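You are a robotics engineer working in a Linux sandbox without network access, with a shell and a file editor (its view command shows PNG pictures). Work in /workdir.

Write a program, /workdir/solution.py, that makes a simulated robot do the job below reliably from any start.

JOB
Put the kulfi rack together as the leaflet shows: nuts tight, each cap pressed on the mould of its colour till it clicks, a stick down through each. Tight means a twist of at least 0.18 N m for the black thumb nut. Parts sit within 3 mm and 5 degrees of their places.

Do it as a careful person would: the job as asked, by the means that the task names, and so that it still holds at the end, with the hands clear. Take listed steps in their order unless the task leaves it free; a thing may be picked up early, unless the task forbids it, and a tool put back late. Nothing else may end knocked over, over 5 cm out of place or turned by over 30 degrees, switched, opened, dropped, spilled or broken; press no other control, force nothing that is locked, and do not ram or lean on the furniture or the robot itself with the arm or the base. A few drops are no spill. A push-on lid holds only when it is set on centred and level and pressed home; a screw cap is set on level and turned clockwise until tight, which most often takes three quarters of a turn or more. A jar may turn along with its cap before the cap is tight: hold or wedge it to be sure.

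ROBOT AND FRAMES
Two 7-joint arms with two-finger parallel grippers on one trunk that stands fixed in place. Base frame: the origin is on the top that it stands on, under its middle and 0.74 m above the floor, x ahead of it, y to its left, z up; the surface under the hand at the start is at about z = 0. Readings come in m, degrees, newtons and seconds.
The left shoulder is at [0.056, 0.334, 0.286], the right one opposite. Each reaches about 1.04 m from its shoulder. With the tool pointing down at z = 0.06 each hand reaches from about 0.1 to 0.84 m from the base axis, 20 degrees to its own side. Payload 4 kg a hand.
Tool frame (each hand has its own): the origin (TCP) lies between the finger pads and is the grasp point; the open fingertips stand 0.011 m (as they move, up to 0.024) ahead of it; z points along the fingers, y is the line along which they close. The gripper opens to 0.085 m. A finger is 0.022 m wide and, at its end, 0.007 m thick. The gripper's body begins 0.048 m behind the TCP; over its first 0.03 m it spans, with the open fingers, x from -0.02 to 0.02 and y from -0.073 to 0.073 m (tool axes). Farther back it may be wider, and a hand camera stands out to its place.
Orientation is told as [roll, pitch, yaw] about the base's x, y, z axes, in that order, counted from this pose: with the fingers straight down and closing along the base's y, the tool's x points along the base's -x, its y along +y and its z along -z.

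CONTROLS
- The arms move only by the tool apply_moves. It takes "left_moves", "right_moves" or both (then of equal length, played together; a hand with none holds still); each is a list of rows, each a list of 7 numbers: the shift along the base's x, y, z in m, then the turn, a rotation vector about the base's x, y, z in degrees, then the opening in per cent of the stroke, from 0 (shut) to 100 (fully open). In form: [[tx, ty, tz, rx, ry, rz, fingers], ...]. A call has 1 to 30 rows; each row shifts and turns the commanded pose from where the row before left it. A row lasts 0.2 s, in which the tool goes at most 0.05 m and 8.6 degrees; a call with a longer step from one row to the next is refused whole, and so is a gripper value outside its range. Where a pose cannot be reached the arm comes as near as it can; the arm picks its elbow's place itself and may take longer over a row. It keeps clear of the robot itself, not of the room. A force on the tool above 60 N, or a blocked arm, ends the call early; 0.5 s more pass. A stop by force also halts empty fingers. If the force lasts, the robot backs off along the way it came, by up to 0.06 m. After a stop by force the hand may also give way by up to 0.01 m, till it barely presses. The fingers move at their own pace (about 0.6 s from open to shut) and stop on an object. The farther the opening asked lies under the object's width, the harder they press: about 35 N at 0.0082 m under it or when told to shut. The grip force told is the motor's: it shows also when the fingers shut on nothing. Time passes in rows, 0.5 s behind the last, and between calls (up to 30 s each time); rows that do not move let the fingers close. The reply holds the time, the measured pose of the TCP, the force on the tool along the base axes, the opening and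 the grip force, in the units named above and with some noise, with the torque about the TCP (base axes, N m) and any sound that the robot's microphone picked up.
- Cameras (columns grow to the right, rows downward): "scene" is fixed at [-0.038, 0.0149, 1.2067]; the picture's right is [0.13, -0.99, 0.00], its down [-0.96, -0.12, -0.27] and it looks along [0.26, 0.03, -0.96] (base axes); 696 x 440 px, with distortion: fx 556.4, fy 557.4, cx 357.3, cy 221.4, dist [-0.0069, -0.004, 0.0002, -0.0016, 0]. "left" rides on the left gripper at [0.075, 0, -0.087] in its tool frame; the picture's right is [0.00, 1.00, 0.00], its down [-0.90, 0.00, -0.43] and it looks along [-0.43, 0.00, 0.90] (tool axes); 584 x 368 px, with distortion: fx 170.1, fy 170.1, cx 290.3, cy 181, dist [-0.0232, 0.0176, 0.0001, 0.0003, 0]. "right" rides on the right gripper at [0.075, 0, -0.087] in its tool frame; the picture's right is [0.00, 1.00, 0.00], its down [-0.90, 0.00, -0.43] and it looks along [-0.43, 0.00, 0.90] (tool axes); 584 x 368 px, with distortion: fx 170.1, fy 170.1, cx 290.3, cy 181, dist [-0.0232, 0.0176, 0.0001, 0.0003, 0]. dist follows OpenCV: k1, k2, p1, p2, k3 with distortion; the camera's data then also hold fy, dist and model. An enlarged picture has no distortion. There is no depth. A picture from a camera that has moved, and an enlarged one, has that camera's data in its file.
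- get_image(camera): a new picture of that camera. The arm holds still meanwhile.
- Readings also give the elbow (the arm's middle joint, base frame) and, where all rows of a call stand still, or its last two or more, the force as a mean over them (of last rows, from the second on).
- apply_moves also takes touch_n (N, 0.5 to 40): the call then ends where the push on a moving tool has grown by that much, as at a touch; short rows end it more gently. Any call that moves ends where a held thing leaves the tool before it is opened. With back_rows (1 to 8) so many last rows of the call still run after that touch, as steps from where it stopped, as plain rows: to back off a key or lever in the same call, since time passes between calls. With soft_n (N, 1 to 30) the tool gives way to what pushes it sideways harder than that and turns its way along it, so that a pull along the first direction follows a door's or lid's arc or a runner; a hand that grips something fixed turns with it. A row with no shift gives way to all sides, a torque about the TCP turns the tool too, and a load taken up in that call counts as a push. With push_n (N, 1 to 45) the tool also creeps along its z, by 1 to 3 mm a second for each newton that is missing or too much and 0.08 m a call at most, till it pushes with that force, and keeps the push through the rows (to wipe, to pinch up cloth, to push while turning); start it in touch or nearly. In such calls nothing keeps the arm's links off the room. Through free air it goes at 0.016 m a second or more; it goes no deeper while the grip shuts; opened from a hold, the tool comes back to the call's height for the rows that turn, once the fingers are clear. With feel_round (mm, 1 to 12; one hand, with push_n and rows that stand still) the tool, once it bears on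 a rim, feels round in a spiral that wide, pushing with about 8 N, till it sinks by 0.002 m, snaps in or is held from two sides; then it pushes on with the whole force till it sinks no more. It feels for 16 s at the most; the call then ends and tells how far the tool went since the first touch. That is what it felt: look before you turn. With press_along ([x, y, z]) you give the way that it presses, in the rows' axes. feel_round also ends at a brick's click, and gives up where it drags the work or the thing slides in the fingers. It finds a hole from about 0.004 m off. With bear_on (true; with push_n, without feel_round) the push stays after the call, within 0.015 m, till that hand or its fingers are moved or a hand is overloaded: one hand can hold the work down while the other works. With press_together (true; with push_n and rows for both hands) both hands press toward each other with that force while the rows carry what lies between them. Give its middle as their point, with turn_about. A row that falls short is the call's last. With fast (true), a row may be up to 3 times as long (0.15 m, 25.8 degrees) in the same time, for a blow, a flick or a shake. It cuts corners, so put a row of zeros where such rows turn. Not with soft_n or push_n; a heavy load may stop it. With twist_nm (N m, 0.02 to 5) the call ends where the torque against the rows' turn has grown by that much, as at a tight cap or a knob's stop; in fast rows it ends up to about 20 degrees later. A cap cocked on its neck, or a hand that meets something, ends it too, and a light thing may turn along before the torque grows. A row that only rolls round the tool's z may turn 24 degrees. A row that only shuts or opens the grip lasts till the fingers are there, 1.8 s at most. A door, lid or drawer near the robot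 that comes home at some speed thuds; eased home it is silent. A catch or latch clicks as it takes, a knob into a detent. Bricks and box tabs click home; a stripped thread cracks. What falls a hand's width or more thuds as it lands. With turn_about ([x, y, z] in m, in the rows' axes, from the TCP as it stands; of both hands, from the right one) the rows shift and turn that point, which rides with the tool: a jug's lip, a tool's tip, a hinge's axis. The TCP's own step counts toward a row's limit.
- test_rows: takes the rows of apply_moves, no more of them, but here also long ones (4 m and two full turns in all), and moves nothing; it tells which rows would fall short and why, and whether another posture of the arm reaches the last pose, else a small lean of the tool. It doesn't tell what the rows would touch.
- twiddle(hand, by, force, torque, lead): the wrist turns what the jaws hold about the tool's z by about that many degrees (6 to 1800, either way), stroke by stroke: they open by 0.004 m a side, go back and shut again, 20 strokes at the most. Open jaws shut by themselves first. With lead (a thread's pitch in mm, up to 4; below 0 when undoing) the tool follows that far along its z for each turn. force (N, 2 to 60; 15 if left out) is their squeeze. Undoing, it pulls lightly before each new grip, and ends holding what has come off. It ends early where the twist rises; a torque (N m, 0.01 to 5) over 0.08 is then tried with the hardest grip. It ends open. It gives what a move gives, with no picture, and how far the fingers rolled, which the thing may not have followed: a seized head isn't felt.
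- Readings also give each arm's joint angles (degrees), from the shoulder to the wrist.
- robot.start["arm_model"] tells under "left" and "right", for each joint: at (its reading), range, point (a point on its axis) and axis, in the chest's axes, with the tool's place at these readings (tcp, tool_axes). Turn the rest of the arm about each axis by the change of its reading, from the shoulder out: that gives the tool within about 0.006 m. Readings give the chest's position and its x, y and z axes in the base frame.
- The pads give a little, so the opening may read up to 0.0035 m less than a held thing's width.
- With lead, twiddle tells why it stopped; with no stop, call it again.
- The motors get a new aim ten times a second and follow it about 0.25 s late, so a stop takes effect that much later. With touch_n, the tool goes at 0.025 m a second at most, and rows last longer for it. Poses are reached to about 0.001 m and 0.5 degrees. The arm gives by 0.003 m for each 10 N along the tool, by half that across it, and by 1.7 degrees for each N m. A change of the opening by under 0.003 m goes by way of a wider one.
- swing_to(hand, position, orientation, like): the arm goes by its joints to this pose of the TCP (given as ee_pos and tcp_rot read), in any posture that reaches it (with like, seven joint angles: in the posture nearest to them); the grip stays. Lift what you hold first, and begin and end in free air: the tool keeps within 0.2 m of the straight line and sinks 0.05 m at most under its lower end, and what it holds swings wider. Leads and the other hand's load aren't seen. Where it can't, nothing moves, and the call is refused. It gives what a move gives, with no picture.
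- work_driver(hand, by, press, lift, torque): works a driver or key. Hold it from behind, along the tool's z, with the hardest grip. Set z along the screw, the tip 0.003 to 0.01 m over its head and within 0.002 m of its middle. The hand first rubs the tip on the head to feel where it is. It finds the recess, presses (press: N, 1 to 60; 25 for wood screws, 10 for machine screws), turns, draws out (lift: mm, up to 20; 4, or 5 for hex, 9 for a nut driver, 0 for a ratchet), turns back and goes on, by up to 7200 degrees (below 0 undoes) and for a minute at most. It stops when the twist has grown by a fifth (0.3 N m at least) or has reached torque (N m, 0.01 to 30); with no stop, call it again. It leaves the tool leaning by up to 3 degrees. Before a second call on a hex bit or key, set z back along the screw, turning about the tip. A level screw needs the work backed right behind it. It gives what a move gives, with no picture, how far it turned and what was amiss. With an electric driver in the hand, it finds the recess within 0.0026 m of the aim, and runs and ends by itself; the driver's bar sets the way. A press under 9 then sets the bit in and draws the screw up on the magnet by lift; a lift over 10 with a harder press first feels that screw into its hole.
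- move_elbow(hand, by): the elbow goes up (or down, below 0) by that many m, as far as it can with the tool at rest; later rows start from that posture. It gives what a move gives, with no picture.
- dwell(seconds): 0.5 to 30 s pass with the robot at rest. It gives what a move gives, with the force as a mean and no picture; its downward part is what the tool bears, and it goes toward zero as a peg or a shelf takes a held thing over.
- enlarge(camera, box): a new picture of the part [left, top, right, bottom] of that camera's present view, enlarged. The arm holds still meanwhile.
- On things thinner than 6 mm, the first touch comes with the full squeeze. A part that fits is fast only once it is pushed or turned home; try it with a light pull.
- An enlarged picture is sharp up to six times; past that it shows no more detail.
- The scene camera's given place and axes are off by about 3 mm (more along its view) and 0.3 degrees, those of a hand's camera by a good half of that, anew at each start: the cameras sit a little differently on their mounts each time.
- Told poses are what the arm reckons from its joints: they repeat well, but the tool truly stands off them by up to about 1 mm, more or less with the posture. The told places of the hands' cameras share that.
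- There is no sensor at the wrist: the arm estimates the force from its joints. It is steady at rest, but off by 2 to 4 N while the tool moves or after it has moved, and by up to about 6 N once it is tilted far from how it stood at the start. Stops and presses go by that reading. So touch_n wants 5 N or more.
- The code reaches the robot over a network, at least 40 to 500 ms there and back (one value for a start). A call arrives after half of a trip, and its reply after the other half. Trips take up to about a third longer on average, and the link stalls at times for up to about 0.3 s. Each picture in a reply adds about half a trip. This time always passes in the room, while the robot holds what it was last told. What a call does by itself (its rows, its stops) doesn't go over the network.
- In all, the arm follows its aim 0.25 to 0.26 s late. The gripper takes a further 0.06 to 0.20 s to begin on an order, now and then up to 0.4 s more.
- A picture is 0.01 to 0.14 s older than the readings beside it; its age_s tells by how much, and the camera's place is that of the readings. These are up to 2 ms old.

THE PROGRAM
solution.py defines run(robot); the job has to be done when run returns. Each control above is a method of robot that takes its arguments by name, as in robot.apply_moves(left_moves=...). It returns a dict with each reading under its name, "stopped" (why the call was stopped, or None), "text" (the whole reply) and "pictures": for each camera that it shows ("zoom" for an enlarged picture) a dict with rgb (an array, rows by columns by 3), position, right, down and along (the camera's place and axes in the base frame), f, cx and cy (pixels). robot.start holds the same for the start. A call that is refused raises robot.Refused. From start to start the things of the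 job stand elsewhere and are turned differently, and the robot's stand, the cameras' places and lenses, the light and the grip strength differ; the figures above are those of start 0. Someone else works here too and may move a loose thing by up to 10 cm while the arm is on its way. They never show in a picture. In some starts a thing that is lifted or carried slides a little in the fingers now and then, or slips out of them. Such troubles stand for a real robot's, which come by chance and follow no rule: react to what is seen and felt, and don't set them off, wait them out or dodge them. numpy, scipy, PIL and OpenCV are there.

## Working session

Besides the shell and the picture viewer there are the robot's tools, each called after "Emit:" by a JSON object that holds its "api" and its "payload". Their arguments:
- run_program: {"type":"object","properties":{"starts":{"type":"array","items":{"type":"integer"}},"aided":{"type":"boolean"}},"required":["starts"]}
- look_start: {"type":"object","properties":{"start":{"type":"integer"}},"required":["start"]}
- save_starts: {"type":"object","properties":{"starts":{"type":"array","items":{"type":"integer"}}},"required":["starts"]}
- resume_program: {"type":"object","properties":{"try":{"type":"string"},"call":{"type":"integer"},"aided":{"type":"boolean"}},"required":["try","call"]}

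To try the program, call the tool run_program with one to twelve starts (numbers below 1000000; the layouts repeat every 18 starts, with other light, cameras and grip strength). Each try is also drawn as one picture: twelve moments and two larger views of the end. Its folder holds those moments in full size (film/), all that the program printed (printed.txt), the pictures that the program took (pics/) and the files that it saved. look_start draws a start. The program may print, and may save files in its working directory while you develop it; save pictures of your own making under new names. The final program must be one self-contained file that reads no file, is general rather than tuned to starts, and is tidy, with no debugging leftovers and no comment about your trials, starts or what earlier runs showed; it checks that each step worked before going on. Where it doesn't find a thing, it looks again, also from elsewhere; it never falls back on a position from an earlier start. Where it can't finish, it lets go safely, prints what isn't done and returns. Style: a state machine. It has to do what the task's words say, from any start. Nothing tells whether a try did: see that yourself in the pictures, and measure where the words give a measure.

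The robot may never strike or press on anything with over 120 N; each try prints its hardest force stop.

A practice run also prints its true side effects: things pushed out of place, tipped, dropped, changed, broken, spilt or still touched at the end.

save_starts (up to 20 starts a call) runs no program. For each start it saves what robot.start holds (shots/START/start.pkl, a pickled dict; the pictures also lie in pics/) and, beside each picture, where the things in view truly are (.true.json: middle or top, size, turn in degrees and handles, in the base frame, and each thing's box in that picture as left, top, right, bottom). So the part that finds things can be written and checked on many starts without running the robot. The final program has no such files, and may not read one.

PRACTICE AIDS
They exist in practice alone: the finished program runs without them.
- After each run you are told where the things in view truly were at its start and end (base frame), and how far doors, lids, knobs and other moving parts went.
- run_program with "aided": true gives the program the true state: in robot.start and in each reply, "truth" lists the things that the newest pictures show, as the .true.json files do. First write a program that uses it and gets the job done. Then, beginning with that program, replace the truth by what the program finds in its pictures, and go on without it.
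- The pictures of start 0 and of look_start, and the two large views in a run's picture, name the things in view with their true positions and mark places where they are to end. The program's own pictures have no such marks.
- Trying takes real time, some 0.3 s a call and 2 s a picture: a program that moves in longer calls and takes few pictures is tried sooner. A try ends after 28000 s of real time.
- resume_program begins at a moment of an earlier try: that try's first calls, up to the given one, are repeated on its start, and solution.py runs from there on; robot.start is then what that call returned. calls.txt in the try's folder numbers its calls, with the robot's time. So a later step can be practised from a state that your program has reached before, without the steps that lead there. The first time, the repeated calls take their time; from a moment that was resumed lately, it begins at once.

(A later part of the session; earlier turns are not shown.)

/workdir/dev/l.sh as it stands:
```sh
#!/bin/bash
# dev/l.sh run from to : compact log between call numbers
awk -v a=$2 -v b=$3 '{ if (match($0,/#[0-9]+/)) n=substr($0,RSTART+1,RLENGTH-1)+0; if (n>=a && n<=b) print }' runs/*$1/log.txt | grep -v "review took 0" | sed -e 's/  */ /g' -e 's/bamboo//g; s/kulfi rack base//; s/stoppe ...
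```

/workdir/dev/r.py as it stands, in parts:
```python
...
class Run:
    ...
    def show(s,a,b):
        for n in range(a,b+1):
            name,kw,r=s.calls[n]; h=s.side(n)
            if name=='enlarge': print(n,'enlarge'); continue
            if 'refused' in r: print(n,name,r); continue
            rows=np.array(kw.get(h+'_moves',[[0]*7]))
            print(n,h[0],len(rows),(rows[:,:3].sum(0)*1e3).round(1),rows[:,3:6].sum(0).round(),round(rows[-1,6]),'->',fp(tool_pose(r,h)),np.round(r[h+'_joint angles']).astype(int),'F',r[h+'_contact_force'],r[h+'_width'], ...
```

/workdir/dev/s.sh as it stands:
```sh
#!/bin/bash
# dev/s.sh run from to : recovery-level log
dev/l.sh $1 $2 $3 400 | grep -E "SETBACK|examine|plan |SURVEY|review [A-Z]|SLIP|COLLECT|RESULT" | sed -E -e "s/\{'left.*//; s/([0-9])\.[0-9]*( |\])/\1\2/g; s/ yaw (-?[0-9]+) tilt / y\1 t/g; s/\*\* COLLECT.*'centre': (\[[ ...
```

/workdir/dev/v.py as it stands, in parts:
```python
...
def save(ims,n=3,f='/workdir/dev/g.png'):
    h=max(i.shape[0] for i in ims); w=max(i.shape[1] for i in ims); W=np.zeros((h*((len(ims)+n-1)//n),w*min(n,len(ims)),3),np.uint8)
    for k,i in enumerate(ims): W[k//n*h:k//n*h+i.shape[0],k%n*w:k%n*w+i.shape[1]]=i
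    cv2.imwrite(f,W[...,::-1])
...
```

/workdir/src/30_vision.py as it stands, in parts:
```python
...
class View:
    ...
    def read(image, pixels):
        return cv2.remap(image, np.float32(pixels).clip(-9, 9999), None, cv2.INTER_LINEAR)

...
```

```bash
cd /workdir && dev/l.sh 033_start35 59 100 190 | cut -c1-175; dev/s.sh 033_start35 825 900; cat > dev/t20.py <<'E'
exec(open('/workdir/dev/r.py').read())
R=Run('033_start35'); R.show(66,73)
ims=[cv2.imread(R.pic[n])[...,::-1] for n in sorted(R.pic) if 56<=n<=84]
h=330
save([cv2.resize(i,(int(i.shape[1]*h/i.shape[0]),h)) for i in ims[:2]+ims[4:5]+ims[-3:]],3)
E
OMP_NUM_THREADS=1 python dev/t20.py | cut -c1-200
```

```text
 #59 examine 4v lead [ 299. -158. 21.] 17s mid [ 297. -160. 10.] tilt 12 | holed guide err [-1.7 -1.5 -0.6] tilt 10
[135s #59] CHOOSE guide
 plan 0.4s left cost 2.2 w 0.056 pick [ 299.6 -158.1 35.5] yaw 121.7 tilt 168.4 place [ 263.9 -176.1 64.5] yaw 121.0 tilt 180.0 spot None
[135s #59] REACH guide
 #64 fit GUIDE bright (8, 8, 3) s 0.74 n 408 d [ 0.9 1.4 -0.6] [ 297.8 -158.3 7.9] yaw 121.6 tilt 10.9 | holed guide err [-0.9 -0.1 -1.2] tilt 10
 #64 fit GUIDE bright (10, 10, 10) s 0.74 n 408 d [ 0.9 1.5 -0.8] [ 297.8 -158.3 7.7] yaw 121.5 tilt 11.8 | holed guide err [-0.8 -0.1 -1.4] tilt 10
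 #65  {'touch_n': 12} -> [ 300.1 -157.1 59.3] yaw 121.6 tilt 169.3 F [1.9, -2.9, 1.4] w 0.0723 g 0.1 q3 -39.0  stop 
 #66 fit GUIDE bright (8, 8, 3) s 0.72 n 295 d [0.3 0. 0. ] [ 298.2 -158.3 7.9] yaw 121.5 tilt 10.2 | holed guide err [-0.5 -0.1 -1.1] tilt 10
 #66 fit GUIDE bright (10, 10, 10) s 0.71 n 295 d [0.4 0. 0.1] [ 298.2 -158.3 7.9] yaw 121.5 tilt 10.6 | holed guide err [-0.5 -0.1 -1.1] tilt 10
 #68  {'touch_n': 7} -> [ 300.6 -156.1 34. ] yaw 121.6 tilt 169.8 F [1.7, -1.8, 0.9] w 0.0723 g 0.1 q3 -37.4  stop 
[176s #72] GRASP guide
 !! SETBACK the fingers have missed the guide {'left': [37.0, 56.3, -38.5, 84.5, 28.1, 49.4, -21.5], 'right': [-45.7, 15.8, 25.3, 104.4, -7.5, 61.6, 8.2]}
[178s #73] RECOVER guide
[180s #76] CHOOSE guide
[180s #76] INSPECT guide
 #84 examine 4v lead [ 298. -158. 10.] 16s mid [ 299. -158. 0.] tilt 14 | holed guide err [ 0.2 0.4 -10.7] tilt 10
[189s #84] CHOOSE guide
 plan 1.7s right cost 11.4 w 0.056 pick [ 293. -154.1 37.2] yaw -58.5 tilt 143.1 place [ 260.7 -170.8 65.2] yaw -59.0 tilt 145.0 spot None
[189s #84] REACH guide
 #92 fit GUIDE bright (8, 8, 3) s 0.64 n 143 d [ 0.8 -4.4 0.1] [ 300.4 -161.8 -1.5] yaw 121.6 tilt 13.3 | holed guide err [ 1. -4. -10.6] tilt 10
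 #92 fit GUIDE bright (10, 10, 10) s 0.64 n 144 d [ 0.2 -4.2 1.7] [ 299.8 -161.6 0.1] yaw 121.6 tilt 13.7 | holed guide err [ 0.4 -3.8 -9. ] tilt 10
 #93  {'touch_n': 12} -> [ 293.3 -157.5 59.2] yaw -58.5 tilt 142.0 F [0.2, 0.7, 1.6] w 0.0719 g 0.1 q3 -26.1  stop 
 #94 fit GUIDE bright (8, 8, 3) s 0.58 n 153 d [ 1.2 -2. 0.1] [ 301.5 -163.7 -1.5] yaw 121.4 tilt 12.6 | holed guide err [ 2.1 -6. -10.5] tilt 10
 #94 fit GUIDE bright (10, 10, 10) s 0.57 n 153 d [ 0.8 -2. 0.6] [ 301.1 -163.7 -0.9] yaw 121.5 tilt 12.9 | holed guide err [ 1.8 -5.9 -10. ] tilt 10
 #96  {'touch_n': 7} -> [ 294.8 -160.2 37. ] yaw -58.6 tilt 142.8 F [-0.4, 1.8, 1.8] w 0.0719 g 0.1 q3 -24.5  stop 
[235s #97] GRASP guide
 !! SETBACK the fingers have missed the guide {'left': [-50.9, 15.1, 18.3, 104.6, -5.3, 61.1, 6.1], 'right': [53.8, 45.8, -24.5, 132.2, 69.6, 54.9, -23.7]}
[236s #98] RECOVER guide
 ** SLIP stick for the blue cap aim 0 2
 !! SETBACK the right arm was stopped: the held thing left the tool (practice) 
 review STICK  [292 -257 8] y-0 t4 s 0.54
 TRUE [0.305, -0.261, 0]
 #841 examine 4v lead [296 -261 73] 19s mid [304 -262 144] tilt 12 |  stick err [-1 -0 0] tilt 11
 plan 5.1s right cost 3 w 0 pick [299 -270 192] y-174 t168 place [312 -253 130] y-171 t180 spot None
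 ** RESULT stick for the blue cap aim 827 [305 -261 144] t11 OK@867
66 enlarge
67 l 1 [  0.5   0.2 -11.6] [ 0. -0. -0.] 85 -> [ 301.  -156.3   48.2] yaw 121.7 tilt 169.8 [ 37  55 -38  84  26  51 -20] F [2.0, -2.2, 0.6] 0.0723 
68 l 4 [  0.    0.  -13.5] [0. 0. 0.] 85 -> [ 300.6 -156.1   34. ] yaw 121.6 tilt 169.8 [ 38  56 -37  84  27  49 -21] F [1.7, -1.8, 0.9] 0.0723 
69 l 1 [ 0.  -0.8  0.7] [-0. -0. -0.] 85 -> [ 301.1 -157.4   35.2] yaw 121.6 tilt 169.8 [ 37  56 -39  84  28  50 -22] F [0.1, -1.1, 1.5] 0.0723 
70 l 1 [-0.3  0.3 -0.3] [-0. -0. -0.] 85 -> [ 301.1 -157.5   35.4] yaw 121.6 tilt 169.8 [ 37  56 -39  84  28  50 -22] F [0.3, -1.0, 1.6] 0.0723 
71 l 1 [-0.3  0.4 -0.4] [-0. -0. -0.] 85 -> [ 300.2 -157.    34.2] yaw 121.1 tilt 169.8 [ 37  56 -39  84  28  50 -21] F [0.2, -0.7, 0.9] 0.0723 
72 l 1 [0.2 0.1 0.3] [-0. -0.  0.] 85 -> [ 300.3 -156.8   34.4] yaw 121.6 tilt 169.8 [ 37  56 -38  84  28  49 -22] F [-0.3, -1.0, 1.1] 0.0723 
73 l 1 [0. 0. 0.] [0. 0. 0.] 56 -> [ 300.2 -156.8   34.7] yaw 121.6 tilt 169.8 [ 37  56 -38  84  28  49 -22] F [-0.1, -0.7, 0.9] 0.0485 
```

View /workdir/dev/g.png

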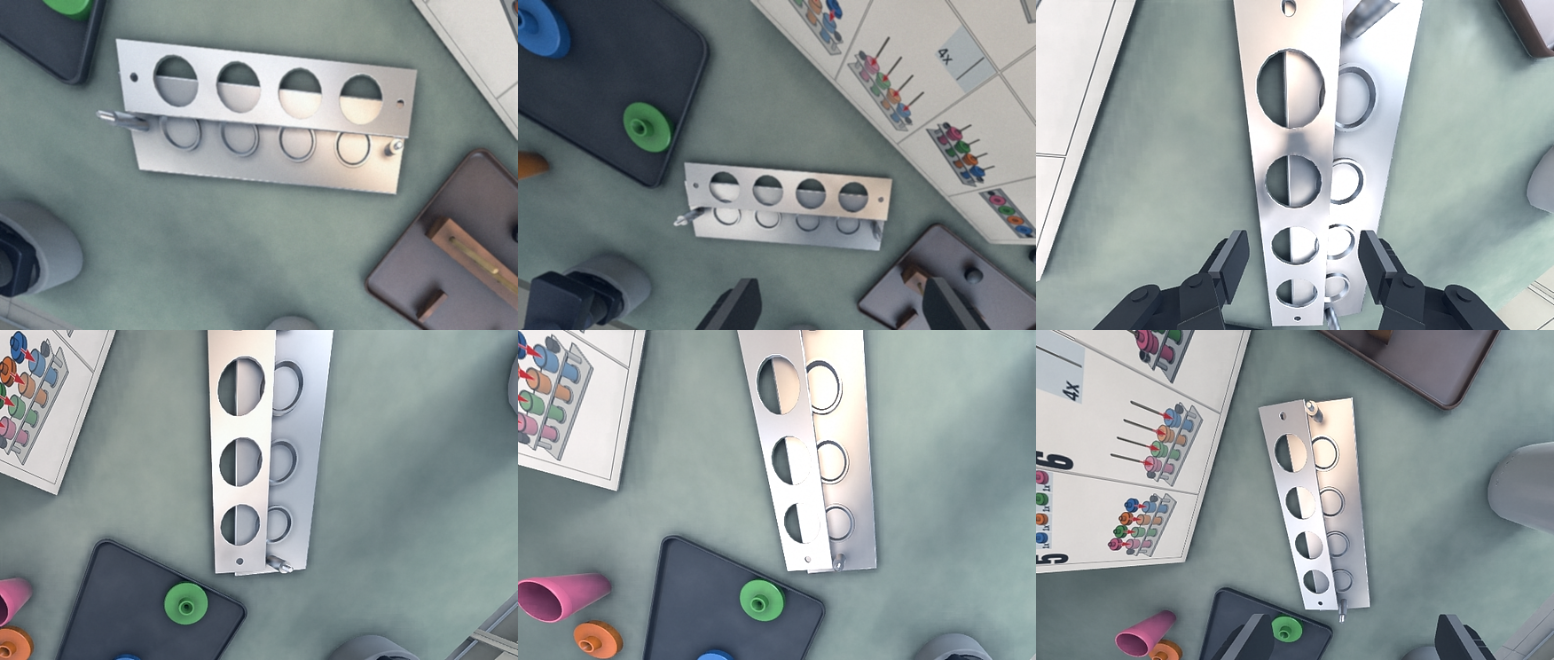

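```bash
cd /workdir && ls && wc -l src/*.py && cat dev/build.sh && cat src/70_job.py
```

```text
__pycache__
dev
pics
runs
shots
solution.py
src
start0
  102 src/10_base.py
  187 src/20_shapes.py
  110 src/25_body.py
  320 src/30_vision.py
  231 src/40_table.py
  155 src/50_space.py
  166 src/55_plan.py
  172 src/60_arm.py
  494 src/70_job.py
 1937 total
#!/bin/bash
# dev/build.sh            -> final program
# dev/build.sh dev [hook] -> with the logging wrapper and an optional hook file
cd /workdir
if [ -z "$1" ]; then cat src/*.py > solution.py; else shift; cat src/*.py dev/devmain.py "$@" > solution.py; fi
python -m py_compile solution.py && wc -l solution.py


# ----------------------------------------------------------------------------------------------- the job

MOST_TRIES, MOST_SURVEYS, MOST_SETBACKS = 16, 4, 80  # the first two hold for each seat
FIRM, LIGHT = 8 * MM, 3.5 * MM  # how far under a part's width the fingers are told to close
PITCH, THREAD = 1 * MM, 6 * MM  # of the studs: a nut starts this far above its place
TIGHT = 0.23                    # N m
SLIDE = 20 * MM                 # how far a stick may have slid down in the fingers unnoticed
# Where a hand looks over its side of the table: x, y and yaw as for the left one. The second round is from elsewhere.
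STATIONS = ([(0.3, y, 90) for y in (0.58, 0.39, 0.2, 0.01)],
            [(0.1, 0.62, 270), (0.33, 0.66, 270), (0.33, 0.42, 270), (0.33, 0.18, 270), (0.18, 0.1, 200)])


class Step(Enum):
    PREPARE = auto()
    SURVEY = auto()
    INSPECT = auto()
    CHOOSE = auto()
    REACH = auto()
    GRASP = auto()
    CARRY = auto()
    AIM = auto()
    INSERT = auto()
    SCREW = auto()
    TIGHTEN = auto()
    PRESS = auto()
    SET_DOWN = auto()
    RELEASE = auto()
    VERIFY = auto()
    RECOVER = auto()
    REDIRECT = auto()
    FINISH = auto()
    DONE = auto()


FASTENINGS = {NUT: Step.SCREW, CAP: Step.PRESS}


@dataclass
class Effort:
    """What has been done about the seat that is being filled."""
    tries: int = 0
    surveys: int = 0
    presses: int = 0
    misses: int = 0    # how often the part has missed its seat since it was taken
    turned: float = 0  # how far a nut has been run down
    shunned: list = field(default_factory=list)  # the arms and tool poses of the moves that went wrong


class Job:
    """A state machine: each step is a method that does its part, checks it, and names the next step."""

    def __init__(self, robot):
        self.link = Link(robot)
        self.arms = {side: Arm(self.link, side) for side in SIDES}
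        self.table = Table()
        self.effort = Effort()
        self.move = None
        self.laden = False

    def run(self):
        step, setbacks = Step.PREPARE, 0
        while step is not Step.DONE:
            try:
                step = getattr(self, step.name.lower())()
            except Setback as setback:
                print(f"{step.name.lower()}: {setback}")
                setbacks += 1
                step = Step.RECOVER if setbacks < MOST_SETBACKS else Step.FINISH

    @property
    def seat(self):
        """The first empty seat in the leaflet's order."""
        return next((seat for seat in self.table.seats if not seat.part), None)

    @property
    def arm(self):
        return self.arms[self.move.side]

    @property
    def target(self):
        """The tool pose that has the held part where it is to go."""
        move = self.move
        return off_the_floor(self.hand_for(move.spot or self.table.goal(self.seat), move.place), move.hold.width, 0)

    @property
    def clicked(self):
        return self.seat.shape is CAP and any(sound in self.link.heard for sound in ("snap", "click"))

    def tick_off(self, seat, part):
        self.table.fill(seat, part)
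        self.effort, self.link.heard = Effort(), ""

    # ------------------------------------------------------------------------------------------ moving

    def hand_for(self, pose, like):
        return hand_pose(self.move.part.shape, pose, self.move.grip, like)

    def space(self, arm):
        if self.laden and arm is self.arm:
            part = self.move.part
            return Space(self.table, arm.side, self.move.hold.width, [part], (part.shape, self.move.grip))
        return Space(self.table, arm.side, arm.opening)

    def finger_room(self):
        """The room that the hand has with its fingers open round the part."""
        return Space(self.table, self.move.side, self.move.hold.width + OPEN_BY, [self.move.part])

    def travel(self, arm, goal):
        legs = self.space(arm).route(arm.pose, goal)
        if legs is None and not self.laden:
            self.park(arm)
            legs = self.space(arm).route(arm.pose, goal)
        if legs is None:
            raise Setback(f"the {arm.side} arm has no clear way")
        arm.follow(legs)

    def rise(self, arm):
        """Lifts the hand straight up, out from among the things."""
        arm.go(self.space(arm).above(arm.pose))

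    def park(self, arm):
        rest = rest_pose(arm.side)
        if rows_needed(arm.pose, rest) > 1 and not arm.tangled:
            with suppress(Setback):
                arm.follow(self.space(arm).route(arm.pose, rest) or [])
        if rows_needed(arm.pose, rest) > 1 or arm.tangled or arm.elbow_offset > 0.05:
            arm.withdraw()

    def make_way_for(self, arm):
        for other in self.arms.values():
            if other is not arm or other.tangled:
                self.park(other)

    def tour(self, arm, stations):
        """Takes the open hand to each of the poses that it has a clear way to, and yields there."""
        arm.opening = STROKE
        for station in stations:
            legs = self.space(arm).route(arm.pose, station)
            if legs is not None:
                arm.follow(legs)
                arm.true_camera()
                yield

    def check_grip(self):
        if not self.arm.holding:
            raise Setback(f"the {self.seat.name} is not in the fingers")

    def stroke_arc(self):
        return max(SHORTEST_ARC, self.finger_room().free_arc(self.move.place))

    def stroke_made(self):
        """How far the hand has turned clockwise from where a stroke begins."""
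        return wrap(self.move.place.yaw - self.arm.pose.yaw - LONGEST_ARC / 2) + LONGEST_ARC / 2

    def turn_back(self):
        """Lets go of the nut and turns back to where a stroke begins."""
        arm = self.arm
        arm.play(arm.rows_opening(self.move.hold.width + 10 * MM) + arm.rows_screwing(-self.stroke_made()))

    def grip_nut(self, squeeze):
        """Takes the nut anew for a stroke, square and centred."""
        arm, move = self.arm, self.move
        self.turn_back()
        move.grip = grip_on(move.hold, move.lean)
        arm.play(arm.rows_along([[self.hand_for(move.part.pose, arm.pose)]]) + arm.rows_opening(move.hold.width - squeeze))
        self.check_grip()

    # ----------------------------------------------------------------------------------------- looking

    def view_of(self, thing):
        return self.arm.view(thing.pose(thing.shape.skin))

    def sight(self, thing, views, name, start=None):
        if not self.table.track(thing, views, start or thing.pose):
            raise Setback(f"the {name} is not where it was expected")

    def sight_part(self):
        """Looks closely at the part to be taken, and brings the grasp up to date."""
        table, move, part = self.table, self.move, self.move.part
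        self.sight(part, [self.view_of(part)], self.seat.name)
        if part.shape is STICK and table.hole_at(part.pose):
            # A stick leans a little in its hole. It is taken right over its foot, which is the end that has to be known.
            tray = table.trays[1]
            table.track(tray, [self.view_of(tray)], tray.pose)
            part.pose = table.hole_at(part.pose) or part.pose
        move.pick = off_the_floor(self.hand_for(part.pose, move.pick), move.hold.width, table.floor(move.pick.p))

    def sight_load(self, *also):
        """Measures how the part lies in the fingers, in a view that takes in these points too."""
        self.check_grip()
        move, part, tool = self.move, self.move.part, self.arm.pose
        pivot, start = tool @ Pose(Z * (fingertip(move.hold.width) - 5 * MM)), tool @ move.grip
        view = self.arm.view(np.vstack([start(part.shape.corners), start(ring(28, 0)), *also]))
        if part.shape is STICK:
            match = fit(part, start, [view], (0.5, 2.5, 0.5), (0.3, 0.3, 0.3), frame=pivot)
            if abs(self.table.rack.pose.local(start.p)[1]) > 0.05:
                match.pose = swung_stick(view, match.pose, pivot, 0 if self.effort.misses else SLIDE)
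        else:
            match = likelier(fit(part, start, [view], (4, 2.5, 1), (0.5, 30 * part.shape.radius, 0.5), frame=pivot),
                             fit(part, start, [view], (12, 2.5, 14), (1, 25, 1), frame=pivot))
        if match.support > SEEN:
            move.grip = tool.inverse @ match.pose
        part.pose = tool @ move.grip
        return view

    def sight_seat(self):
        """Looks at the held part and at the rack, of which a hand that leans far with a stick sees too little."""
        seat, rack = self.seat, self.table.rack
        close = self.sight_load(self.table.goal(seat).shifted(Z * seat.entry)(np.vstack([ring(28, 0), ring(28, -20)])))
        if seat.shape is not STICK or self.move.lean > -30:
            self.sight(rack, [close, self.view_of(rack)], "rack")
        return close

    # ------------------------------------------------------------------------------------------- steps

    def prepare(self):
        """Brings both hands to their resting places, and trues their cameras."""
        for arm in sorted(self.arms.values(), key=lambda arm: -abs(arm.pose.p[1])):
            arm.withdraw()
            arm.true_camera()
        return Step.SURVEY

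    def survey(self):
        """Looks over the whole table with both hands."""
        if self.effort.surveys == MOST_SURVEYS:
            return Step.FINISH
        stations = STATIONS[self.effort.surveys % 2]
        self.effort.surveys += 1
        views = []
        for arm in sorted(self.arms.values(), key=lambda arm: abs(arm.pose.p[1])):
            sign = SIDES[arm.side]
            poses = [Pose([x, y * sign, 0.25], hand_axes(yaw * sign)) for x, y, yaw in stations]
            views += [arm.view() for _ in self.tour(arm, poses)]
            self.park(arm)
        self.table.review(views)
        return Step.CHOOSE

    def inspect(self):
        """Looks from several sides at a place where a part may have fallen."""
        part = self.table.doubtful()[0]
        lead = part.leads.pop(0)
        part.looked_at.append(lead)
        stations = {arm: Space(self.table, side, STROKE).viewpoints(lead) for side, arm in self.arms.items()}
        arm = max(stations, key=lambda arm: len(stations[arm]) - norm(arm.pose.p - lead))
        self.make_way_for(arm)
        surroundings = np.vstack([ring(part.shape.radius / MM + 50, z) for z in (0, 60)]) + lead * (1, 1, 0)
        views = [arm.view(surroundings) for _ in self.tour(arm, stations[arm])]
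        if views and self.table.examine(part, lead, views) and part.shape not in FASTENINGS:
            for seat in self.table.open_seats(part):
                if sits(part, self.table.goal(seat)):
                    self.tick_off(seat, part)
        return Step.CHOOSE

    def choose(self):
        """Plans the move of a part to the next seat."""
        if not self.seat or self.effort.tries >= MOST_TRIES:
            return Step.FINISH
        if not self.table.rack.found:
            return Step.SURVEY
        if self.table.doubtful():
            return Step.INSPECT
        goal, parts = self.table.goal(self.seat), self.table.loose_for(self.seat)
        for part in sorted((part for part in parts if part.found), key=lambda part: norm(part.pose.p - goal.p)):
            move = Planner(self.table, part, self.effort.shunned).move_to(goal)
            if move:
                self.move, part.pose = move, move.source
                self.effort.tries += 1
                return Step.REACH
        return Step.SURVEY

    def reach(self):
        """Brings the open fingers down round the part, looking twice on the way."""
        move, arm = self.move, self.arm
        self.make_way_for(arm)
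        arm.opening = move.hold.width + OPEN_BY
        self.travel(arm, self.space(arm).above(move.pick))
        if self.table.review([arm.view()], near=move.pick.p):
            return Step.CHOOSE
        self.sight_part()
        arm.approach(move.pick.shifted(Z * (move.hold.bite + 15 * MM)))
        self.sight_part()
        arm.settle(move.pick.shifted(Z * (move.hold.bite + 5 * MM)), MM)
        if not arm.sink(move.pick.p[2], 3 * MM):
            raise Setback(f"the fingers met something over the {self.seat.name}")
        arm.settle(move.pick, 0.6 * MM)
        if move.part.shape is STICK and move.part.pose.tilt > 60:
            arm.lower(move.pick.p[2] - 4 * MM, MM)  # a lying stick can only be taken with the fingertips on the floor
        return Step.GRASP

    def grasp(self):
        """Closes the fingers and lifts the part, unless it is on its seat already and only wants fastening."""
        move, arm, seat = self.move, self.arm, self.seat
        arm.set_fingers(move.hold.width - FIRM)
        if not arm.holding or abs(arm.reading("width") - move.hold.width) > 3 * MM:
            raise Setback(f"the fingers have missed the {seat.name}")
        move.grip = arm.pose.inverse @ self.hand_for(move.part.pose, move.pick) @ move.grip
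        move.grip.p[1] = 0
        off_seat = move.part.pose.p - self.table.goal(seat).p
        if seat.shape in FASTENINGS and norm(off_seat[:2]) < 4 * MM and off_seat[2] < seat.entry - 2 * MM:
            return FASTENINGS[seat.shape]
        self.laden, self.effort.turned, self.effort.misses = True, 0, 0
        out = self.table.way_out(move.part)
        if out.any():
            arm.play(arm.rows_along([[arm.pose.shifted(out + Z * MM)]], 4 * MM))
        arm.play(arm.rows_along([[arm.pose.shifted(Z * 12 * MM)], [self.space(arm).above(move.pick.shifted(out))]]))
        return Step.CARRY

    def carry(self):
        """Brings the part over the place where it is to go."""
        self.check_grip()
        self.travel(self.arm, self.space(self.arm).above(self.target, self.seat.entry))
        self.check_grip()
        return Step.SET_DOWN if self.move.spot else Step.AIM

    def aim(self):
        """Measures the part and its seat with the same camera, from near by."""
        arm, seat = self.arm, self.seat
        if seat.shape in (GUIDE, STICK):
            # The guide hides the base, and a stick's tip shows badly over a cap, so the hand steps aside to look.
            space = self.space(arm)
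            asides = [arm.pose.shifted(self.table.rack.pose.R @ Y * by) for by in (-0.09, 0.09, -0.06, 0.06)]
            asides.sort(key=lambda pose: -space.gap(pose))
            self.travel(arm, next((pose for pose in asides if space.route(arm.pose, pose)), arm.pose))
        self.sight_seat()
        if self.finger_room().cost(self.target, seat.shape is NUT) == np.inf:
            raise Setback(f"the hand has no room to put in the {seat.name}")
        if seat.shape in (GUIDE, STICK):
            self.travel(arm, self.space(arm).above(self.target, seat.entry))
        if seat.shape is GUIDE:
            self.sight_load()
        else:
            arm.approach(self.target.shifted(Z * (seat.entry + 18 * MM)))
            close = self.sight_seat()
            if seat.on:
                self.sight(seat.on.part, [close], seat.on.name, self.table.goal(seat.on))
        return Step.INSERT

    def insert(self):
        """Lowers the part into its seat, feeling round for the opening if it stops short."""
        arm, move, seat, target = self.arm, self.move, self.seat, self.target
        if seat.shape is STICK:
            # One that keeps missing is tried to either side, the ways it can swing in the grip.
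            target = target.shifted(np.cross(target.R @ Y, Z) * (0, 0, 4, -4, 7, -7)[self.effort.misses % 6] * MM)
        self.link.heard = ""
        arm.settle(target.shifted(Z * (seat.entry + 3 * MM)), 0.35 * MM if seat.shape in (GUIDE, NUT) else 0.6 * MM)
        self.check_grip()
        home = target.p[2] + THREAD * (seat.shape is NUT)
        allowed = max(2.5 * MM, seat.entry / 5, 5 * MM * (seat.shape is CAP))
        if seat.entry > 0.02:
            arm.lower(home + 6 * MM, 4.5 * MM)
        for spiral in (0,) if seat.shape is STICK else (0, 0, 3):
            if spiral:
                arm.play([arm.row()] * 2, push_n=8, feel_round=spiral, press_along=[0, 0, -1])
            arm.lower(home - 2.5 * MM, 1.5 * MM)
            if self.clicked or arm.pose.p[2] - home < allowed:
                return FASTENINGS.get(seat.shape, Step.RELEASE)
        self.effort.misses += 1
        if seat.shape is STICK:
            # Its tip stands on the cap, which tells how far it has slid.
            slid = (arm.pose @ move.grip).p[2] - seat.on.part.pose(2 * CAP.middle)[2]
            move.grip = move.grip @ Pose(-Z * max(0, slid))
        raise Setback(f"the {seat.name} does not go down into its seat")

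    def screw(self):
        """Starts the nut on its thread and runs it down in a light grip, which slips once the nut is home."""
        arm, effort, nut = self.arm, self.effort, self.move.part
        nut.pose, self.laden = Pose((arm.pose @ self.move.grip).p), False
        arc, home = self.stroke_arc(), self.table.goal(self.seat).p[2]
        if not effort.turned:
            count = int(np.clip(arc - self.stroke_made(), 8, 120) / 8)
            arm.play([arm.row((0, 0, 0, 0, 0, -8))] * count, push_n=5, turn_about=(nut.pose.p - arm.pose.p).tolist())
            effort.turned = 8 * count
        while effort.turned < 1.1 * 360 * THREAD / PITCH:
            nut.pose = nut.pose.at_height(max(home, nut.pose.p[2] - PITCH * arc / 360))
            self.grip_nut(LIGHT)
            arm.play(arm.rows_screwing(arc), twist_nm=2 * TIGHT)
            effort.turned += max(30, self.stroke_made())
        return Step.TIGHTEN

    def tighten(self):
        """Turns the nut on in a firm grip, and a little past the twist, until that is felt twice running."""
        arm, felt = self.arm, 0
        for _ in range(16):
            self.grip_nut(FIRM)
            felt = felt + 1 if arm.play(arm.rows_screwing(SHORTEST_ARC, 8), twist_nm=TIGHT) else 0
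            if felt:
                arm.play(arm.rows_screwing(12, 4.5), twist_nm=2 * TIGHT)
            if felt == 2:
                self.turn_back()
                return Step.RELEASE
        self.effort.turned = 0
        raise Setback(f"the {self.seat.name} does not come tight")

    def press(self):
        """Presses the cap on, harder each time, until it clicks."""
        self.effort.presses += 1
        self.laden = False
        for force in (12, 20, 30):
            self.arm.play([self.arm.row()] * 3, push_n=force, press_along=[0, 0, -1])
            if self.clicked:
                break
        return Step.RELEASE

    def set_down(self):
        """Stands the part on a free spot of the table."""
        self.sight_load()
        self.arm.approach(self.target.shifted(Z * 15 * MM))
        if not self.arm.sink(self.target.p[2] - MM, 5 * MM):
            raise Setback("the spot on the table is not free")
        return Step.RELEASE

    def release(self):
        """Opens the fingers and lifts them clear."""
        arm, move = self.arm, self.move
        move.part.pose, self.laden = arm.pose @ move.grip, False
        arm.set_fingers(move.hold.width + OPEN_BY)
        self.rise(arm)
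        if move.spot and move.spot.tilt + move.source.tilt > 10:
            move.part.leads = [move.part.middle]
        return Step.CHOOSE if move.spot else Step.VERIFY

    def verify(self):
        """Checks that the part sits in its place: a cap by its click, and all else by looking."""
        table, seat, part = self.table, self.seat, self.move.part
        if not self.clicked:
            views = [self.arm.view(table.goal(seat)(part.shape.corners))]
            if seat.shape is not GUIDE:
                self.sight(table.rack, views + [self.view_of(table.rack)], "rack")
            self.sight(part, views, seat.name, table.goal(seat))
            if not sits(part, table.goal(seat)):
                self.effort.turned = 0
                raise Setback(f"the {seat.name} does not sit in its place")
            # A cap that sits right down after three hard presses has clicked unheard.
            if seat.shape is CAP and self.effort.presses < 3:
                raise Setback(f"the {seat.name} has not clicked")
        self.tick_off(seat, part)
        return Step.CHOOSE

    def recover(self):
        """Lifts the hand clear and looks round."""
        if not (self.move and self.seat):
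            return Step.SURVEY
        arm, move = self.arm, self.move
        self.effort.shunned += [(arm.side, move.pick), (arm.side, move.place)]
        if self.clicked:
            return Step.RELEASE
        if self.laden:
            move.part.pose = arm.pose @ move.grip
            self.laden = move.part.found = arm.holding
        if not self.laden:
            move.part.leads = [move.part.middle]
            arm.set_fingers(max(move.hold.width, arm.reading("width") * arm.holding) + OPEN_BY)
        with suppress(Setback):
            self.rise(arm)
        if self.laden:
            self.sight_load()
        self.table.review([arm.view()], near=arm.pose.p, held=move.part if self.laden else None)
        return Step.REDIRECT if self.laden else Step.CHOOSE

    def redirect(self):
        """Plans anew for a part that is still held. One that can stand is put down now and then, to be taken afresh."""
        effort = self.effort
        effort.tries += 1
        again = self.table.rack.found and effort.tries < MOST_TRIES and (effort.tries % 3 or self.seat.shape is STICK)
        planner = Planner(self.table, self.move.part, effort.shunned)
        move = planner.redirect(self.move, self.table.goal(self.seat) if again else None)
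        if move and effort.tries < MOST_TRIES + 3:
            self.move = move
            return Step.CARRY
        self.put_down_here()
        return Step.SURVEY

    def put_down_here(self):
        """Lowers the held part until it rests on whatever is under it, and lets go."""
        self.arm.lower(0, 3 * MM)
        self.release()

    def finish(self):
        """Puts down what is still held, takes the hands away and tells what is left undone."""
        with suppress(Setback):
            if self.laden:
                self.put_down_here()
        for arm in self.arms.values():
            with suppress(Setback):
                self.park(arm)
        undone = [seat.name for seat in self.table.seats if not seat.part]
        print("Not done: " + ", ".join(undone) if undone else "The kulfi rack is put together.")
        return Step.DONE


def run(robot):
    Job(robot).run()
```

```bash
cd /workdir && cat src/10_base.py src/20_shapes.py src/25_body.py
```

```text
"""Puts the kulfi rack together: guide, thumb nuts, moulds, caps and sticks, in the leaflet's order.

Lengths are in metres and angles in degrees. Every part's frame has its origin in the middle of its
foot and z along its axis; the rack's x runs along its row of moulds.
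"""
from contextlib import suppress
from copy import copy
from dataclasses import dataclass, field, replace
from enum import Enum, auto
from functools import cache, cached_property
from itertools import islice, product

import cv2
import numpy as np
from scipy.spatial import ConvexHull, KDTree
from scipy.spatial.transform import Rotation

# ---------------------------------------------------------------------------------------------- frames

X, Y, Z = np.eye(3)


def norm(v):
    return np.linalg.norm(v, axis=-1)


def unit(v):
    return v / np.maximum(norm(v), 1e-12)[..., None]


def turn(vector):
    """The rotation matrix of a rotation vector."""
    return Rotation.from_rotvec(vector, degrees=True).as_matrix()


def turn_vector(matrix):
    return Rotation.from_matrix(matrix).as_rotvec(degrees=True)


def angle_between(a, b):
    return np.degrees(np.arctan2(norm(np.cross(a, b)), np.dot(a, b)))


def turn_onto(a, b):
    """The least rotation that takes direction a to direction b."""
    axis = np.cross(a, b)
    return turn((unit(axis) if norm(axis) > 1e-9 else X) * angle_between(a, b))


def heading(v):
    return np.degrees(np.arctan2(v[1], v[0]))


def wrap(angle, period=360):
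    return (angle + period / 2) % period - period / 2


class Pose:
    """A rigid frame: origin p, and axes in the columns of R."""

    def __init__(self, p=(0, 0, 0), R=np.eye(3)):
        self.p, self.R = np.array(p, float), np.array(R, float)

    def __matmul__(self, other):
        return Pose(self.p + self.R @ other.p, self.R @ other.R)

    def __call__(self, points):
        return np.asarray(points) @ self.R.T + self.p

    def local(self, points):
        return (np.asarray(points) - self.p) @ self.R

    def shifted(self, by):
        return Pose(self.p + by, self.R)

    def at_height(self, z):
        return Pose([self.p[0], self.p[1], z], self.R)

    @property
    def inverse(self):
        return Pose(-self.p @ self.R, self.R.T)

    @property
    def axis(self):
        return self.R[:, 2]

    @property
    def tilt(self):
        return angle_between(self.axis, Z)

    @property
    def yaw(self):
        return np.degrees(np.arctan2(-self.R[0, 1], self.R[1, 1]))


def flat(x, y, z=0.0, yaw=0.0):
    return Pose([x, y, z], turn(Z * yaw))


def hand_axes(yaw, lean=0.0):
    """Tool axes for fingers pointing down, leaning about their closing line; above 0 the camera is on top."""
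    return turn(Z * yaw) @ turn(Y * (180 + lean))


# ---------------------------------------------------------------------------------------------- shapes

MM = 0.001
COLOURS = ("pink", "green", "orange", "blue")


def ring(radius, z, x=0.0):
    """A level circle, anticlockwise from above; like all outlines it is given in millimetres."""
    a = np.linspace(0, 2 * np.pi, 48, endpoint=False)
    return np.c_[x + radius * np.cos(a), radius * np.sin(a), np.full(len(a), z)] * MM


def oblong(half_x, half_y, z, x=0.0, y=0.0, corner=0.0):
    arcs = ring(corner, z)[::4 if corner else 12]
    signs = np.repeat([(1, 1, 0), (-1, 1, 0), (-1, -1, 0), (1, -1, 0)], len(arcs) // 4, axis=0)
    return arcs + (signs * (half_x, half_y, 0) + (x, y, 0)) * MM


def block(half_x, half_y, bottom, top, **place):
    return [oblong(half_x, half_y, z, **place) for z in (bottom, top)]


def dashes(loop, spacing):
    """Evenly spread short pieces of a closed line, each as its two ends."""
    closed = np.vstack([loop, loop[:1]])
    run = np.r_[0, np.cumsum(norm(np.diff(closed, axis=0)))]
    count = max(8, int(run[-1] / spacing))
    at = (np.arange(count)[:, None] + (0.3, 0.7)) * run[-1] / count
    return np.stack([np.interp(at, run, closed[:, k]) for k in range(3)], axis=-1)


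@dataclass(frozen=True)
class Hold:
    """A stretch of a part's axis that the fingers may close on."""
    low: float
    high: float
    width: float
    bite: float   # how far below its top the fingertips go
    depth: float  # how far past the axis they go when they come from the side
    aside: float  # how far from the axis they close, along the part's x
    leans: tuple  # the least and the most that the hand may lean from the axis


def hold_of(low, high, width, bite, depth=9, aside=0, leans=(0, 180)):
    return Hold(*(length * MM for length in (low, high, width, bite, depth, aside)), leans)


@dataclass(eq=False)
class Shape:
    """Convex solids, each a stack of level outlines, and the edges that a camera can find on them."""
    solids: list
    lines: list = field(default_factory=list)  # edges on its upper and lower faces
    grain: float = 2 * MM                      # the size of the details that a search goes by
    period: int = 0                            # the turn about z after which it looks the same; 0 if round
    holds: tuple = ()
    tilts: tuple = (0,)                        # the tilts at which it can rest
    set_downs: tuple = (0,)                    # those at which it may be let go of on the table

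    @cached_property
    def corners(self):
        return np.vstack([np.vstack(solid) for solid in self.solids])

    @cached_property
    def middle(self):
        return Z * self.corners[:, 2].max() / 2

    @cached_property
    def radius(self):
        return norm(self.corners - self.middle).max()

    @cached_property
    def faces(self):
        hulls = [ConvexHull(np.vstack([loop[::max(1, len(loop) // 16)] for loop in solid])) for solid in self.solids]
        return [np.unique(hull.equations.round(6), axis=0) for hull in hulls]

    @cached_property
    def marks(self):
        return np.vstack([np.zeros((0, 2, 3))] + [dashes(line, self.grain) for line in self.lines])

    @cached_property
    def skin(self):
        """Points all over its sides, for keeping clear of it."""
        loops = list(self.lines)
        for solid in self.solids:
            for lower, upper in zip(solid, solid[1:]):
                loops += list(np.linspace(lower, upper, 2 + int(norm(upper - lower).max() / (4 * self.grain))))
        return np.vstack([dashes(loop, 2 * self.grain).mean(axis=1) for loop in loops])

    def resting(self, x, y, floor, yaw=0.0, tilt=0.0):
        """Its pose with its middle over x, y and its lowest point on the floor."""
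        R = turn(Z * yaw) @ turn(Y * tilt)
        return Pose([x, y, 0] - R @ self.middle, R).at_height(floor - (self.corners @ R[2]).min())


POSTS = (-125, 125)
SOCKETS = (-87, -29, 29, 87)
TRAY_FLOOR = 4 * MM
STICK_HOLES = [Pose([x * MM, 12 * MM, TRAY_FLOOR]) for x in (-110, -70, -30, 10)]  # in the brown tray's block

BASE = Shape(
    [block(140, 42, 0, 8)]
    + [[ring(r, low, x), ring(r, high, x)] for x in POSTS for r, low, high in ((6, 8, 49), (3, 49, 62.5))],
    [oblong(138.6, 40.5, 8)] + [line for x in SOCKETS for line in (ring(15.1, 8, x), ring(17.4, 12, x)[::-1])]
    + [ring(r, z, x) for x in POSTS for r, z in ((6, 49), (2, 62.5))],
    grain=3 * MM, period=180)
GUIDE = Shape(
    [block(137, 28, 0, 4)],
    [oblong(137, 28, 4)] + [ring(20.55, 4, x)[::-1] for x in SOCKETS] + [ring(3.65, 4, x)[::-1] for x in POSTS],
    grain=3 * MM, period=180, holds=tuple(hold_of(0, 4, 56, 8, aside=x, leans=(0, 40)) for x in (0, -22, 22)))
NUT = Shape(
    [[ring(12.6, 5.2), ring(12.6, 15.5), ring(8, 17.3), ring(1, 18)], [ring(7.8, 0), ring(7.8, 5.2)]],
    [ring(3.3, 0)[::-1]] * 3,  # its bore counts thrice, since little else tells which end is up
    holds=(hold_of(6, 18, 25.5, 10), hold_of(6, 18, 25.5, 13, depth=3)), tilts=(0, 90, 180), set_downs=(0, 90, 180))
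MOULD = Shape(
    [[ring(14.2, 0), ring(22.1, 60)], [ring(22.8, 60), ring(22.8, 69.5), ring(22.3, 70)]], [ring(20.8, 70)[::-1]],
    holds=(hold_of(60, 70, 45.5, 16), hold_of(60, 70, 45.5, 14, depth=3),
           hold_of(28, 42, 39, 14, depth=3, leans=(70, 180)), hold_of(4, 18, 33, 14, depth=3, leans=(70, 180))),
    tilts=(0, 82, 180), set_downs=(0, 82, 180))
CAP = Shape(
    [[ring(26.3, 0), ring(26.3, 10.5), ring(24.8, 12)], [ring(9, 12), ring(9, 24)]],
    [ring(9, 24), ring(7, 24)[::-1], ring(24.6, 0)],
    holds=(hold_of(12, 24, 18, 10, leans=(0, 45)), hold_of(0, 12, 53, 10), hold_of(0, 12, 53, 10, depth=3)),
    tilts=(0, 143, 180), set_downs=(0, 45, 60, 143, 180))  # from up to 60 it falls upright
STICK = Shape(
    [[ring(1.5, 0), ring(2.4, 1), ring(2.4, 129), ring(1.5, 130)]],
    holds=(hold_of(76, 130, 5, 40), hold_of(110, 130, 5, 20), hold_of(0, 130, 5, 75)), tilts=(0, 90), set_downs=(90,))
RACK = Shape(
    BASE.solids + [block(137, 28, 49, 53)], BASE.lines + [line + Z * 49 * MM for line in GUIDE.lines],
    grain=3 * MM, period=180)
BLACK_TRAY = Shape(
    [block(140, 95, 0, 3)], [oblong(125, 79, 12, corner=20)], grain=3 * MM, period=180)
BROWN_TRAY = Shape(
    [block(145, 95, 0, 3), block(78, 14, 4, 34, x=-50, y=13)] + [block(4, 26, 4, 19, x=x, y=-64) for x in (-58, 58)],
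    [oblong(130, 79, 12, corner=20), oblong(78, 14, 34, x=-50, y=13)[::-1]], grain=3 * MM, period=360)
LEAFLET = Shape(
    [[oblong(210, 96, 0), oblong(210, 1, 265, y=90)]],
    [np.vstack([oblong(210, 1, 265, y=90)[[3, 2]], oblong(210, 96, 0)[[2, 3]]])], grain=6 * MM, period=360)
MOUNTS = Shape(  # the camera's mast with its foot, and the arms' columns with their shoulders
    [[ring(48, 0), ring(48, 70)], block(86, 30, 70, 105, x=-14), [ring(22, 105, 10), ring(60, 700, -40)]]
    + [[ring(r, z, 60) + Y * y for z in heights]
       for y in (-0.332, 0.332) for r, heights in ((50, (0, 700)), (62, (210, 350)))], grain=4 * MM)


@dataclass(eq=False)
class Thing:
    shape: Shape
    look: str
    pose: Pose = None                              # where it was last seen
    found: bool = False                            # whether it is believed to be there still
    leads: list = field(default_factory=list)      # places that want a close look, since it may have fallen there
    looked_at: list = field(default_factory=list)  # places that have had one in vain

    @property
    def middle(self):
        return self.pose(self.shape.middle)

    def spans(self, point):
        """Whether a point lies over it or under it."""
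        return bool(self.pose and np.all(np.abs(self.pose.local(point)[:2]) < self.shape.corners.max(axis=0)[:2]))


@dataclass(eq=False)
class Seat:
    """A part's place in the rack."""
    name: str
    shape: Shape
    look: str
    place: Pose
    entry: float        # how far above its place the hand has the part when it can first touch the rack
    on: "Seat" = None   # the seat from whose part the place is measured, if not from the rack
    part: Thing = None  # the part that has been found to sit here


def leaflet_seats():
    """The seats in the order of the leaflet's steps."""
    def at(x, z):
        return Pose([x * MM, 0, z * MM])

    guide = Seat("guide", GUIDE, "bright", at(0, 49), 14 * MM)
    nuts = [Seat(f"{end} nut", NUT, "black", at(x, 53), 10 * MM) for end, x in zip(("first", "second"), POSTS)]
    row = list(zip(COLOURS, SOCKETS))
    moulds = [Seat(f"{colour} mould", MOULD, colour, at(x, 8), 45 * MM) for colour, x in row]
    caps = [Seat(f"{colour} cap", CAP, colour, at(x, 70), 8 * MM) for colour, x in row]
    sticks = [Seat(f"stick for the {cap.name}", STICK, "bamboo", at(0, -58), 105 * MM, cap) for cap in caps]
    return [guide] + nuts + moulds + caps + sticks


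# ------------------------------------------------------------------------------------- the robot's body

SIDES = {"left": 1, "right": -1}
STROKE = 0.085
UPPER_ARM, FOREARM, HAND_LENGTH = 0.4208, 0.3143, 0.3095
EYE = Pose([0.075, 0, -0.087], turn(Y * -25.4) @ turn(Z * 90))


def shoulder(side):
    return np.array([0.06, 0.332 * SIDES[side], 0.286])


def arm_links(side, tool):
    """Shoulder, elbow and wrist for a tool pose, with the elbow as high as it goes."""
    span = tool(-Z * HAND_LENGTH) - shoulder(side)
    along = (UPPER_ARM ** 2 - FOREARM ** 2 + span @ span) / (2 * norm(span))
    rise = unit(Z * (span @ span) - span * span[2]) * np.sqrt(max(0, UPPER_ARM ** 2 - along ** 2))
    return shoulder(side) + np.array([0 * span, unit(span) * along + rise, span])


def joint_angles(side, tool):
    upper_arm, forearm = np.diff(arm_links(side, tool), axis=0)
    bearing = heading(upper_arm + forearm)
    plane = turn(Z * bearing)
    first, second = (heading([link[2], link @ plane[:, 0]]) for link in (upper_arm, forearm))
    hand = (plane @ turn(Y * second)).T @ tool.R
    swivel, roll = heading(hand[:, 2]), -heading(hand[2])
    sign = SIDES[side]
    return np.array([-sign * bearing, first, 0, second - first, sign * swivel, angle_between(hand[2], Z), sign * roll])


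WRIST_X, WRIST_Y, HEIGHT, ROLL = range(4)


def stance_of(side, tool):
    """A tool pose as the arm takes it: the wrist's x and y, the tool's height, and its roll and tilt on the arm."""
    wrist = tool(-Z * HAND_LENGTH)
    R = turn(-Z * heading(wrist - shoulder(side))) @ tool.R
    tilt = turn_onto(-Z, R[:, 2])
    return np.r_[wrist[:2], tool.p[2], Pose(R=tilt.T @ R).yaw % 360, turn_vector(tilt)]


def pose_of(side, stance):
    R = turn(Z * heading(stance[:3] - shoulder(side))) @ turn(stance[4:]) @ hand_axes(stance[ROLL])
    return Pose(stance[:3] + R[:, 2] * HAND_LENGTH, R).at_height(stance[HEIGHT])


def rest_pose(side):
    return pose_of(side, np.array([0.22, 0.68 * SIDES[side], 0.23, 180, 0, 0, 0]))


def tucked_pose(side, tool):
    """The upright pose near the shoulder to which the hand can draw back from a pose."""
    stance, sign = stance_of(side, tool), SIDES[side]
    bearing = sign * max(-50, sign * heading(stance[:3] - shoulder(side)))
    x, y, _ = shoulder(side) + turn(Z * bearing) @ X * 0.28
    return pose_of(side, np.array([x, y, 0.215, stance[ROLL], 0, 0, 0]))


def fingertip(width):
    """How far the fingertips stand ahead of the TCP at an opening."""
    link = 0.05715
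    return np.sqrt(link ** 2 - (width / 2 - 0.0055) ** 2) - 0.0326


def hand_boxes(width):
    """The hand as boxes in the tool frame: their lower and upper corners, and a padding round each."""
    gap, tip = width / 2 / MM, fingertip(width) / MM
    finger = [((-8, gap, tip - 38), (8, gap + 7.5, tip)),
              ((-11, gap, tip - 38), (11, gap + 7.5, tip - 3)),
              ((-11, gap, tip - 45), (11, gap + 15, tip - 15)),
              ((-20, gap, tip - 60), (20, gap + 32, tip - 36)),
              ((-20, min(gap, 25), -85), (20, max(68.5, gap + 31), tip - 55))]
    other_finger = [((x0, -y1, z0), (x1, -y0, z1)) for (x0, y0, z0), (x1, y1, z1) in finger]
    palm = ((-20, -40, -78), (20, 40, -42))
    fittings = [((-55, -20, -116), (104, 20, -74)), ((0, -45, -155), (85, 45, -132))]
    wrist = ((0, 0, -310), (0, 0, -115))
    boxes = np.array(finger + other_finger + [palm] + fittings + [wrist]) * MM
    return boxes[:, 0], boxes[:, 1], np.r_[np.zeros(len(boxes) - 1), 45 * MM]


@cache
def pads(width):
    """The finger pads as a shape in the tool frame."""
    gap, tip = width / 2 / MM, fingertip(width) / MM
    profile = [(11, 14)] + [(6 + 5 * np.cos(a), 5 - 5 * np.sin(a)) for a in np.linspace(0, np.pi / 2, 7)]
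    return Shape([[oblong(half, 3.27, tip - back, y=side * (gap + 3.27)) for half, back in profile] for side in (-1, 1)],
                 grain=MM)


def tool_pose(readings, side):
    R = Rotation.from_euler("xyz", readings[side + "_tcp_rot"], degrees=True).as_matrix()
    return Pose(readings[side + "_ee_pos"], R @ hand_axes(0))


def robot_solids(readings, camera):
    """Clouds of points whose hulls cover what the robot hides from one of its cameras."""
    ball = unit(np.array([step for step in product((-1, 0, 1), repeat=3) if any(step)], float)) * 0.052
    for side in SIDES:
        tool = tool_pose(readings, side)
        joints = [shoulder(side) * (1, 1, 0.15), shoulder(side), readings[side + "_elbow"], tool(-Z * HAND_LENGTH)]
        if side != camera:
            joints.append(tool(-Z * 0.115))
        for start, end in zip(joints, joints[1:]):
            yield (np.linspace(start, end, 12)[:, None] + ball).reshape(-1, 3)
        for low, high, _ in zip(*hand_boxes(readings[side + "_width"])):
            if side != camera or low[2] > EYE.p[2]:
                yield tool(list(product(*zip(low - MM, high + MM))))
```

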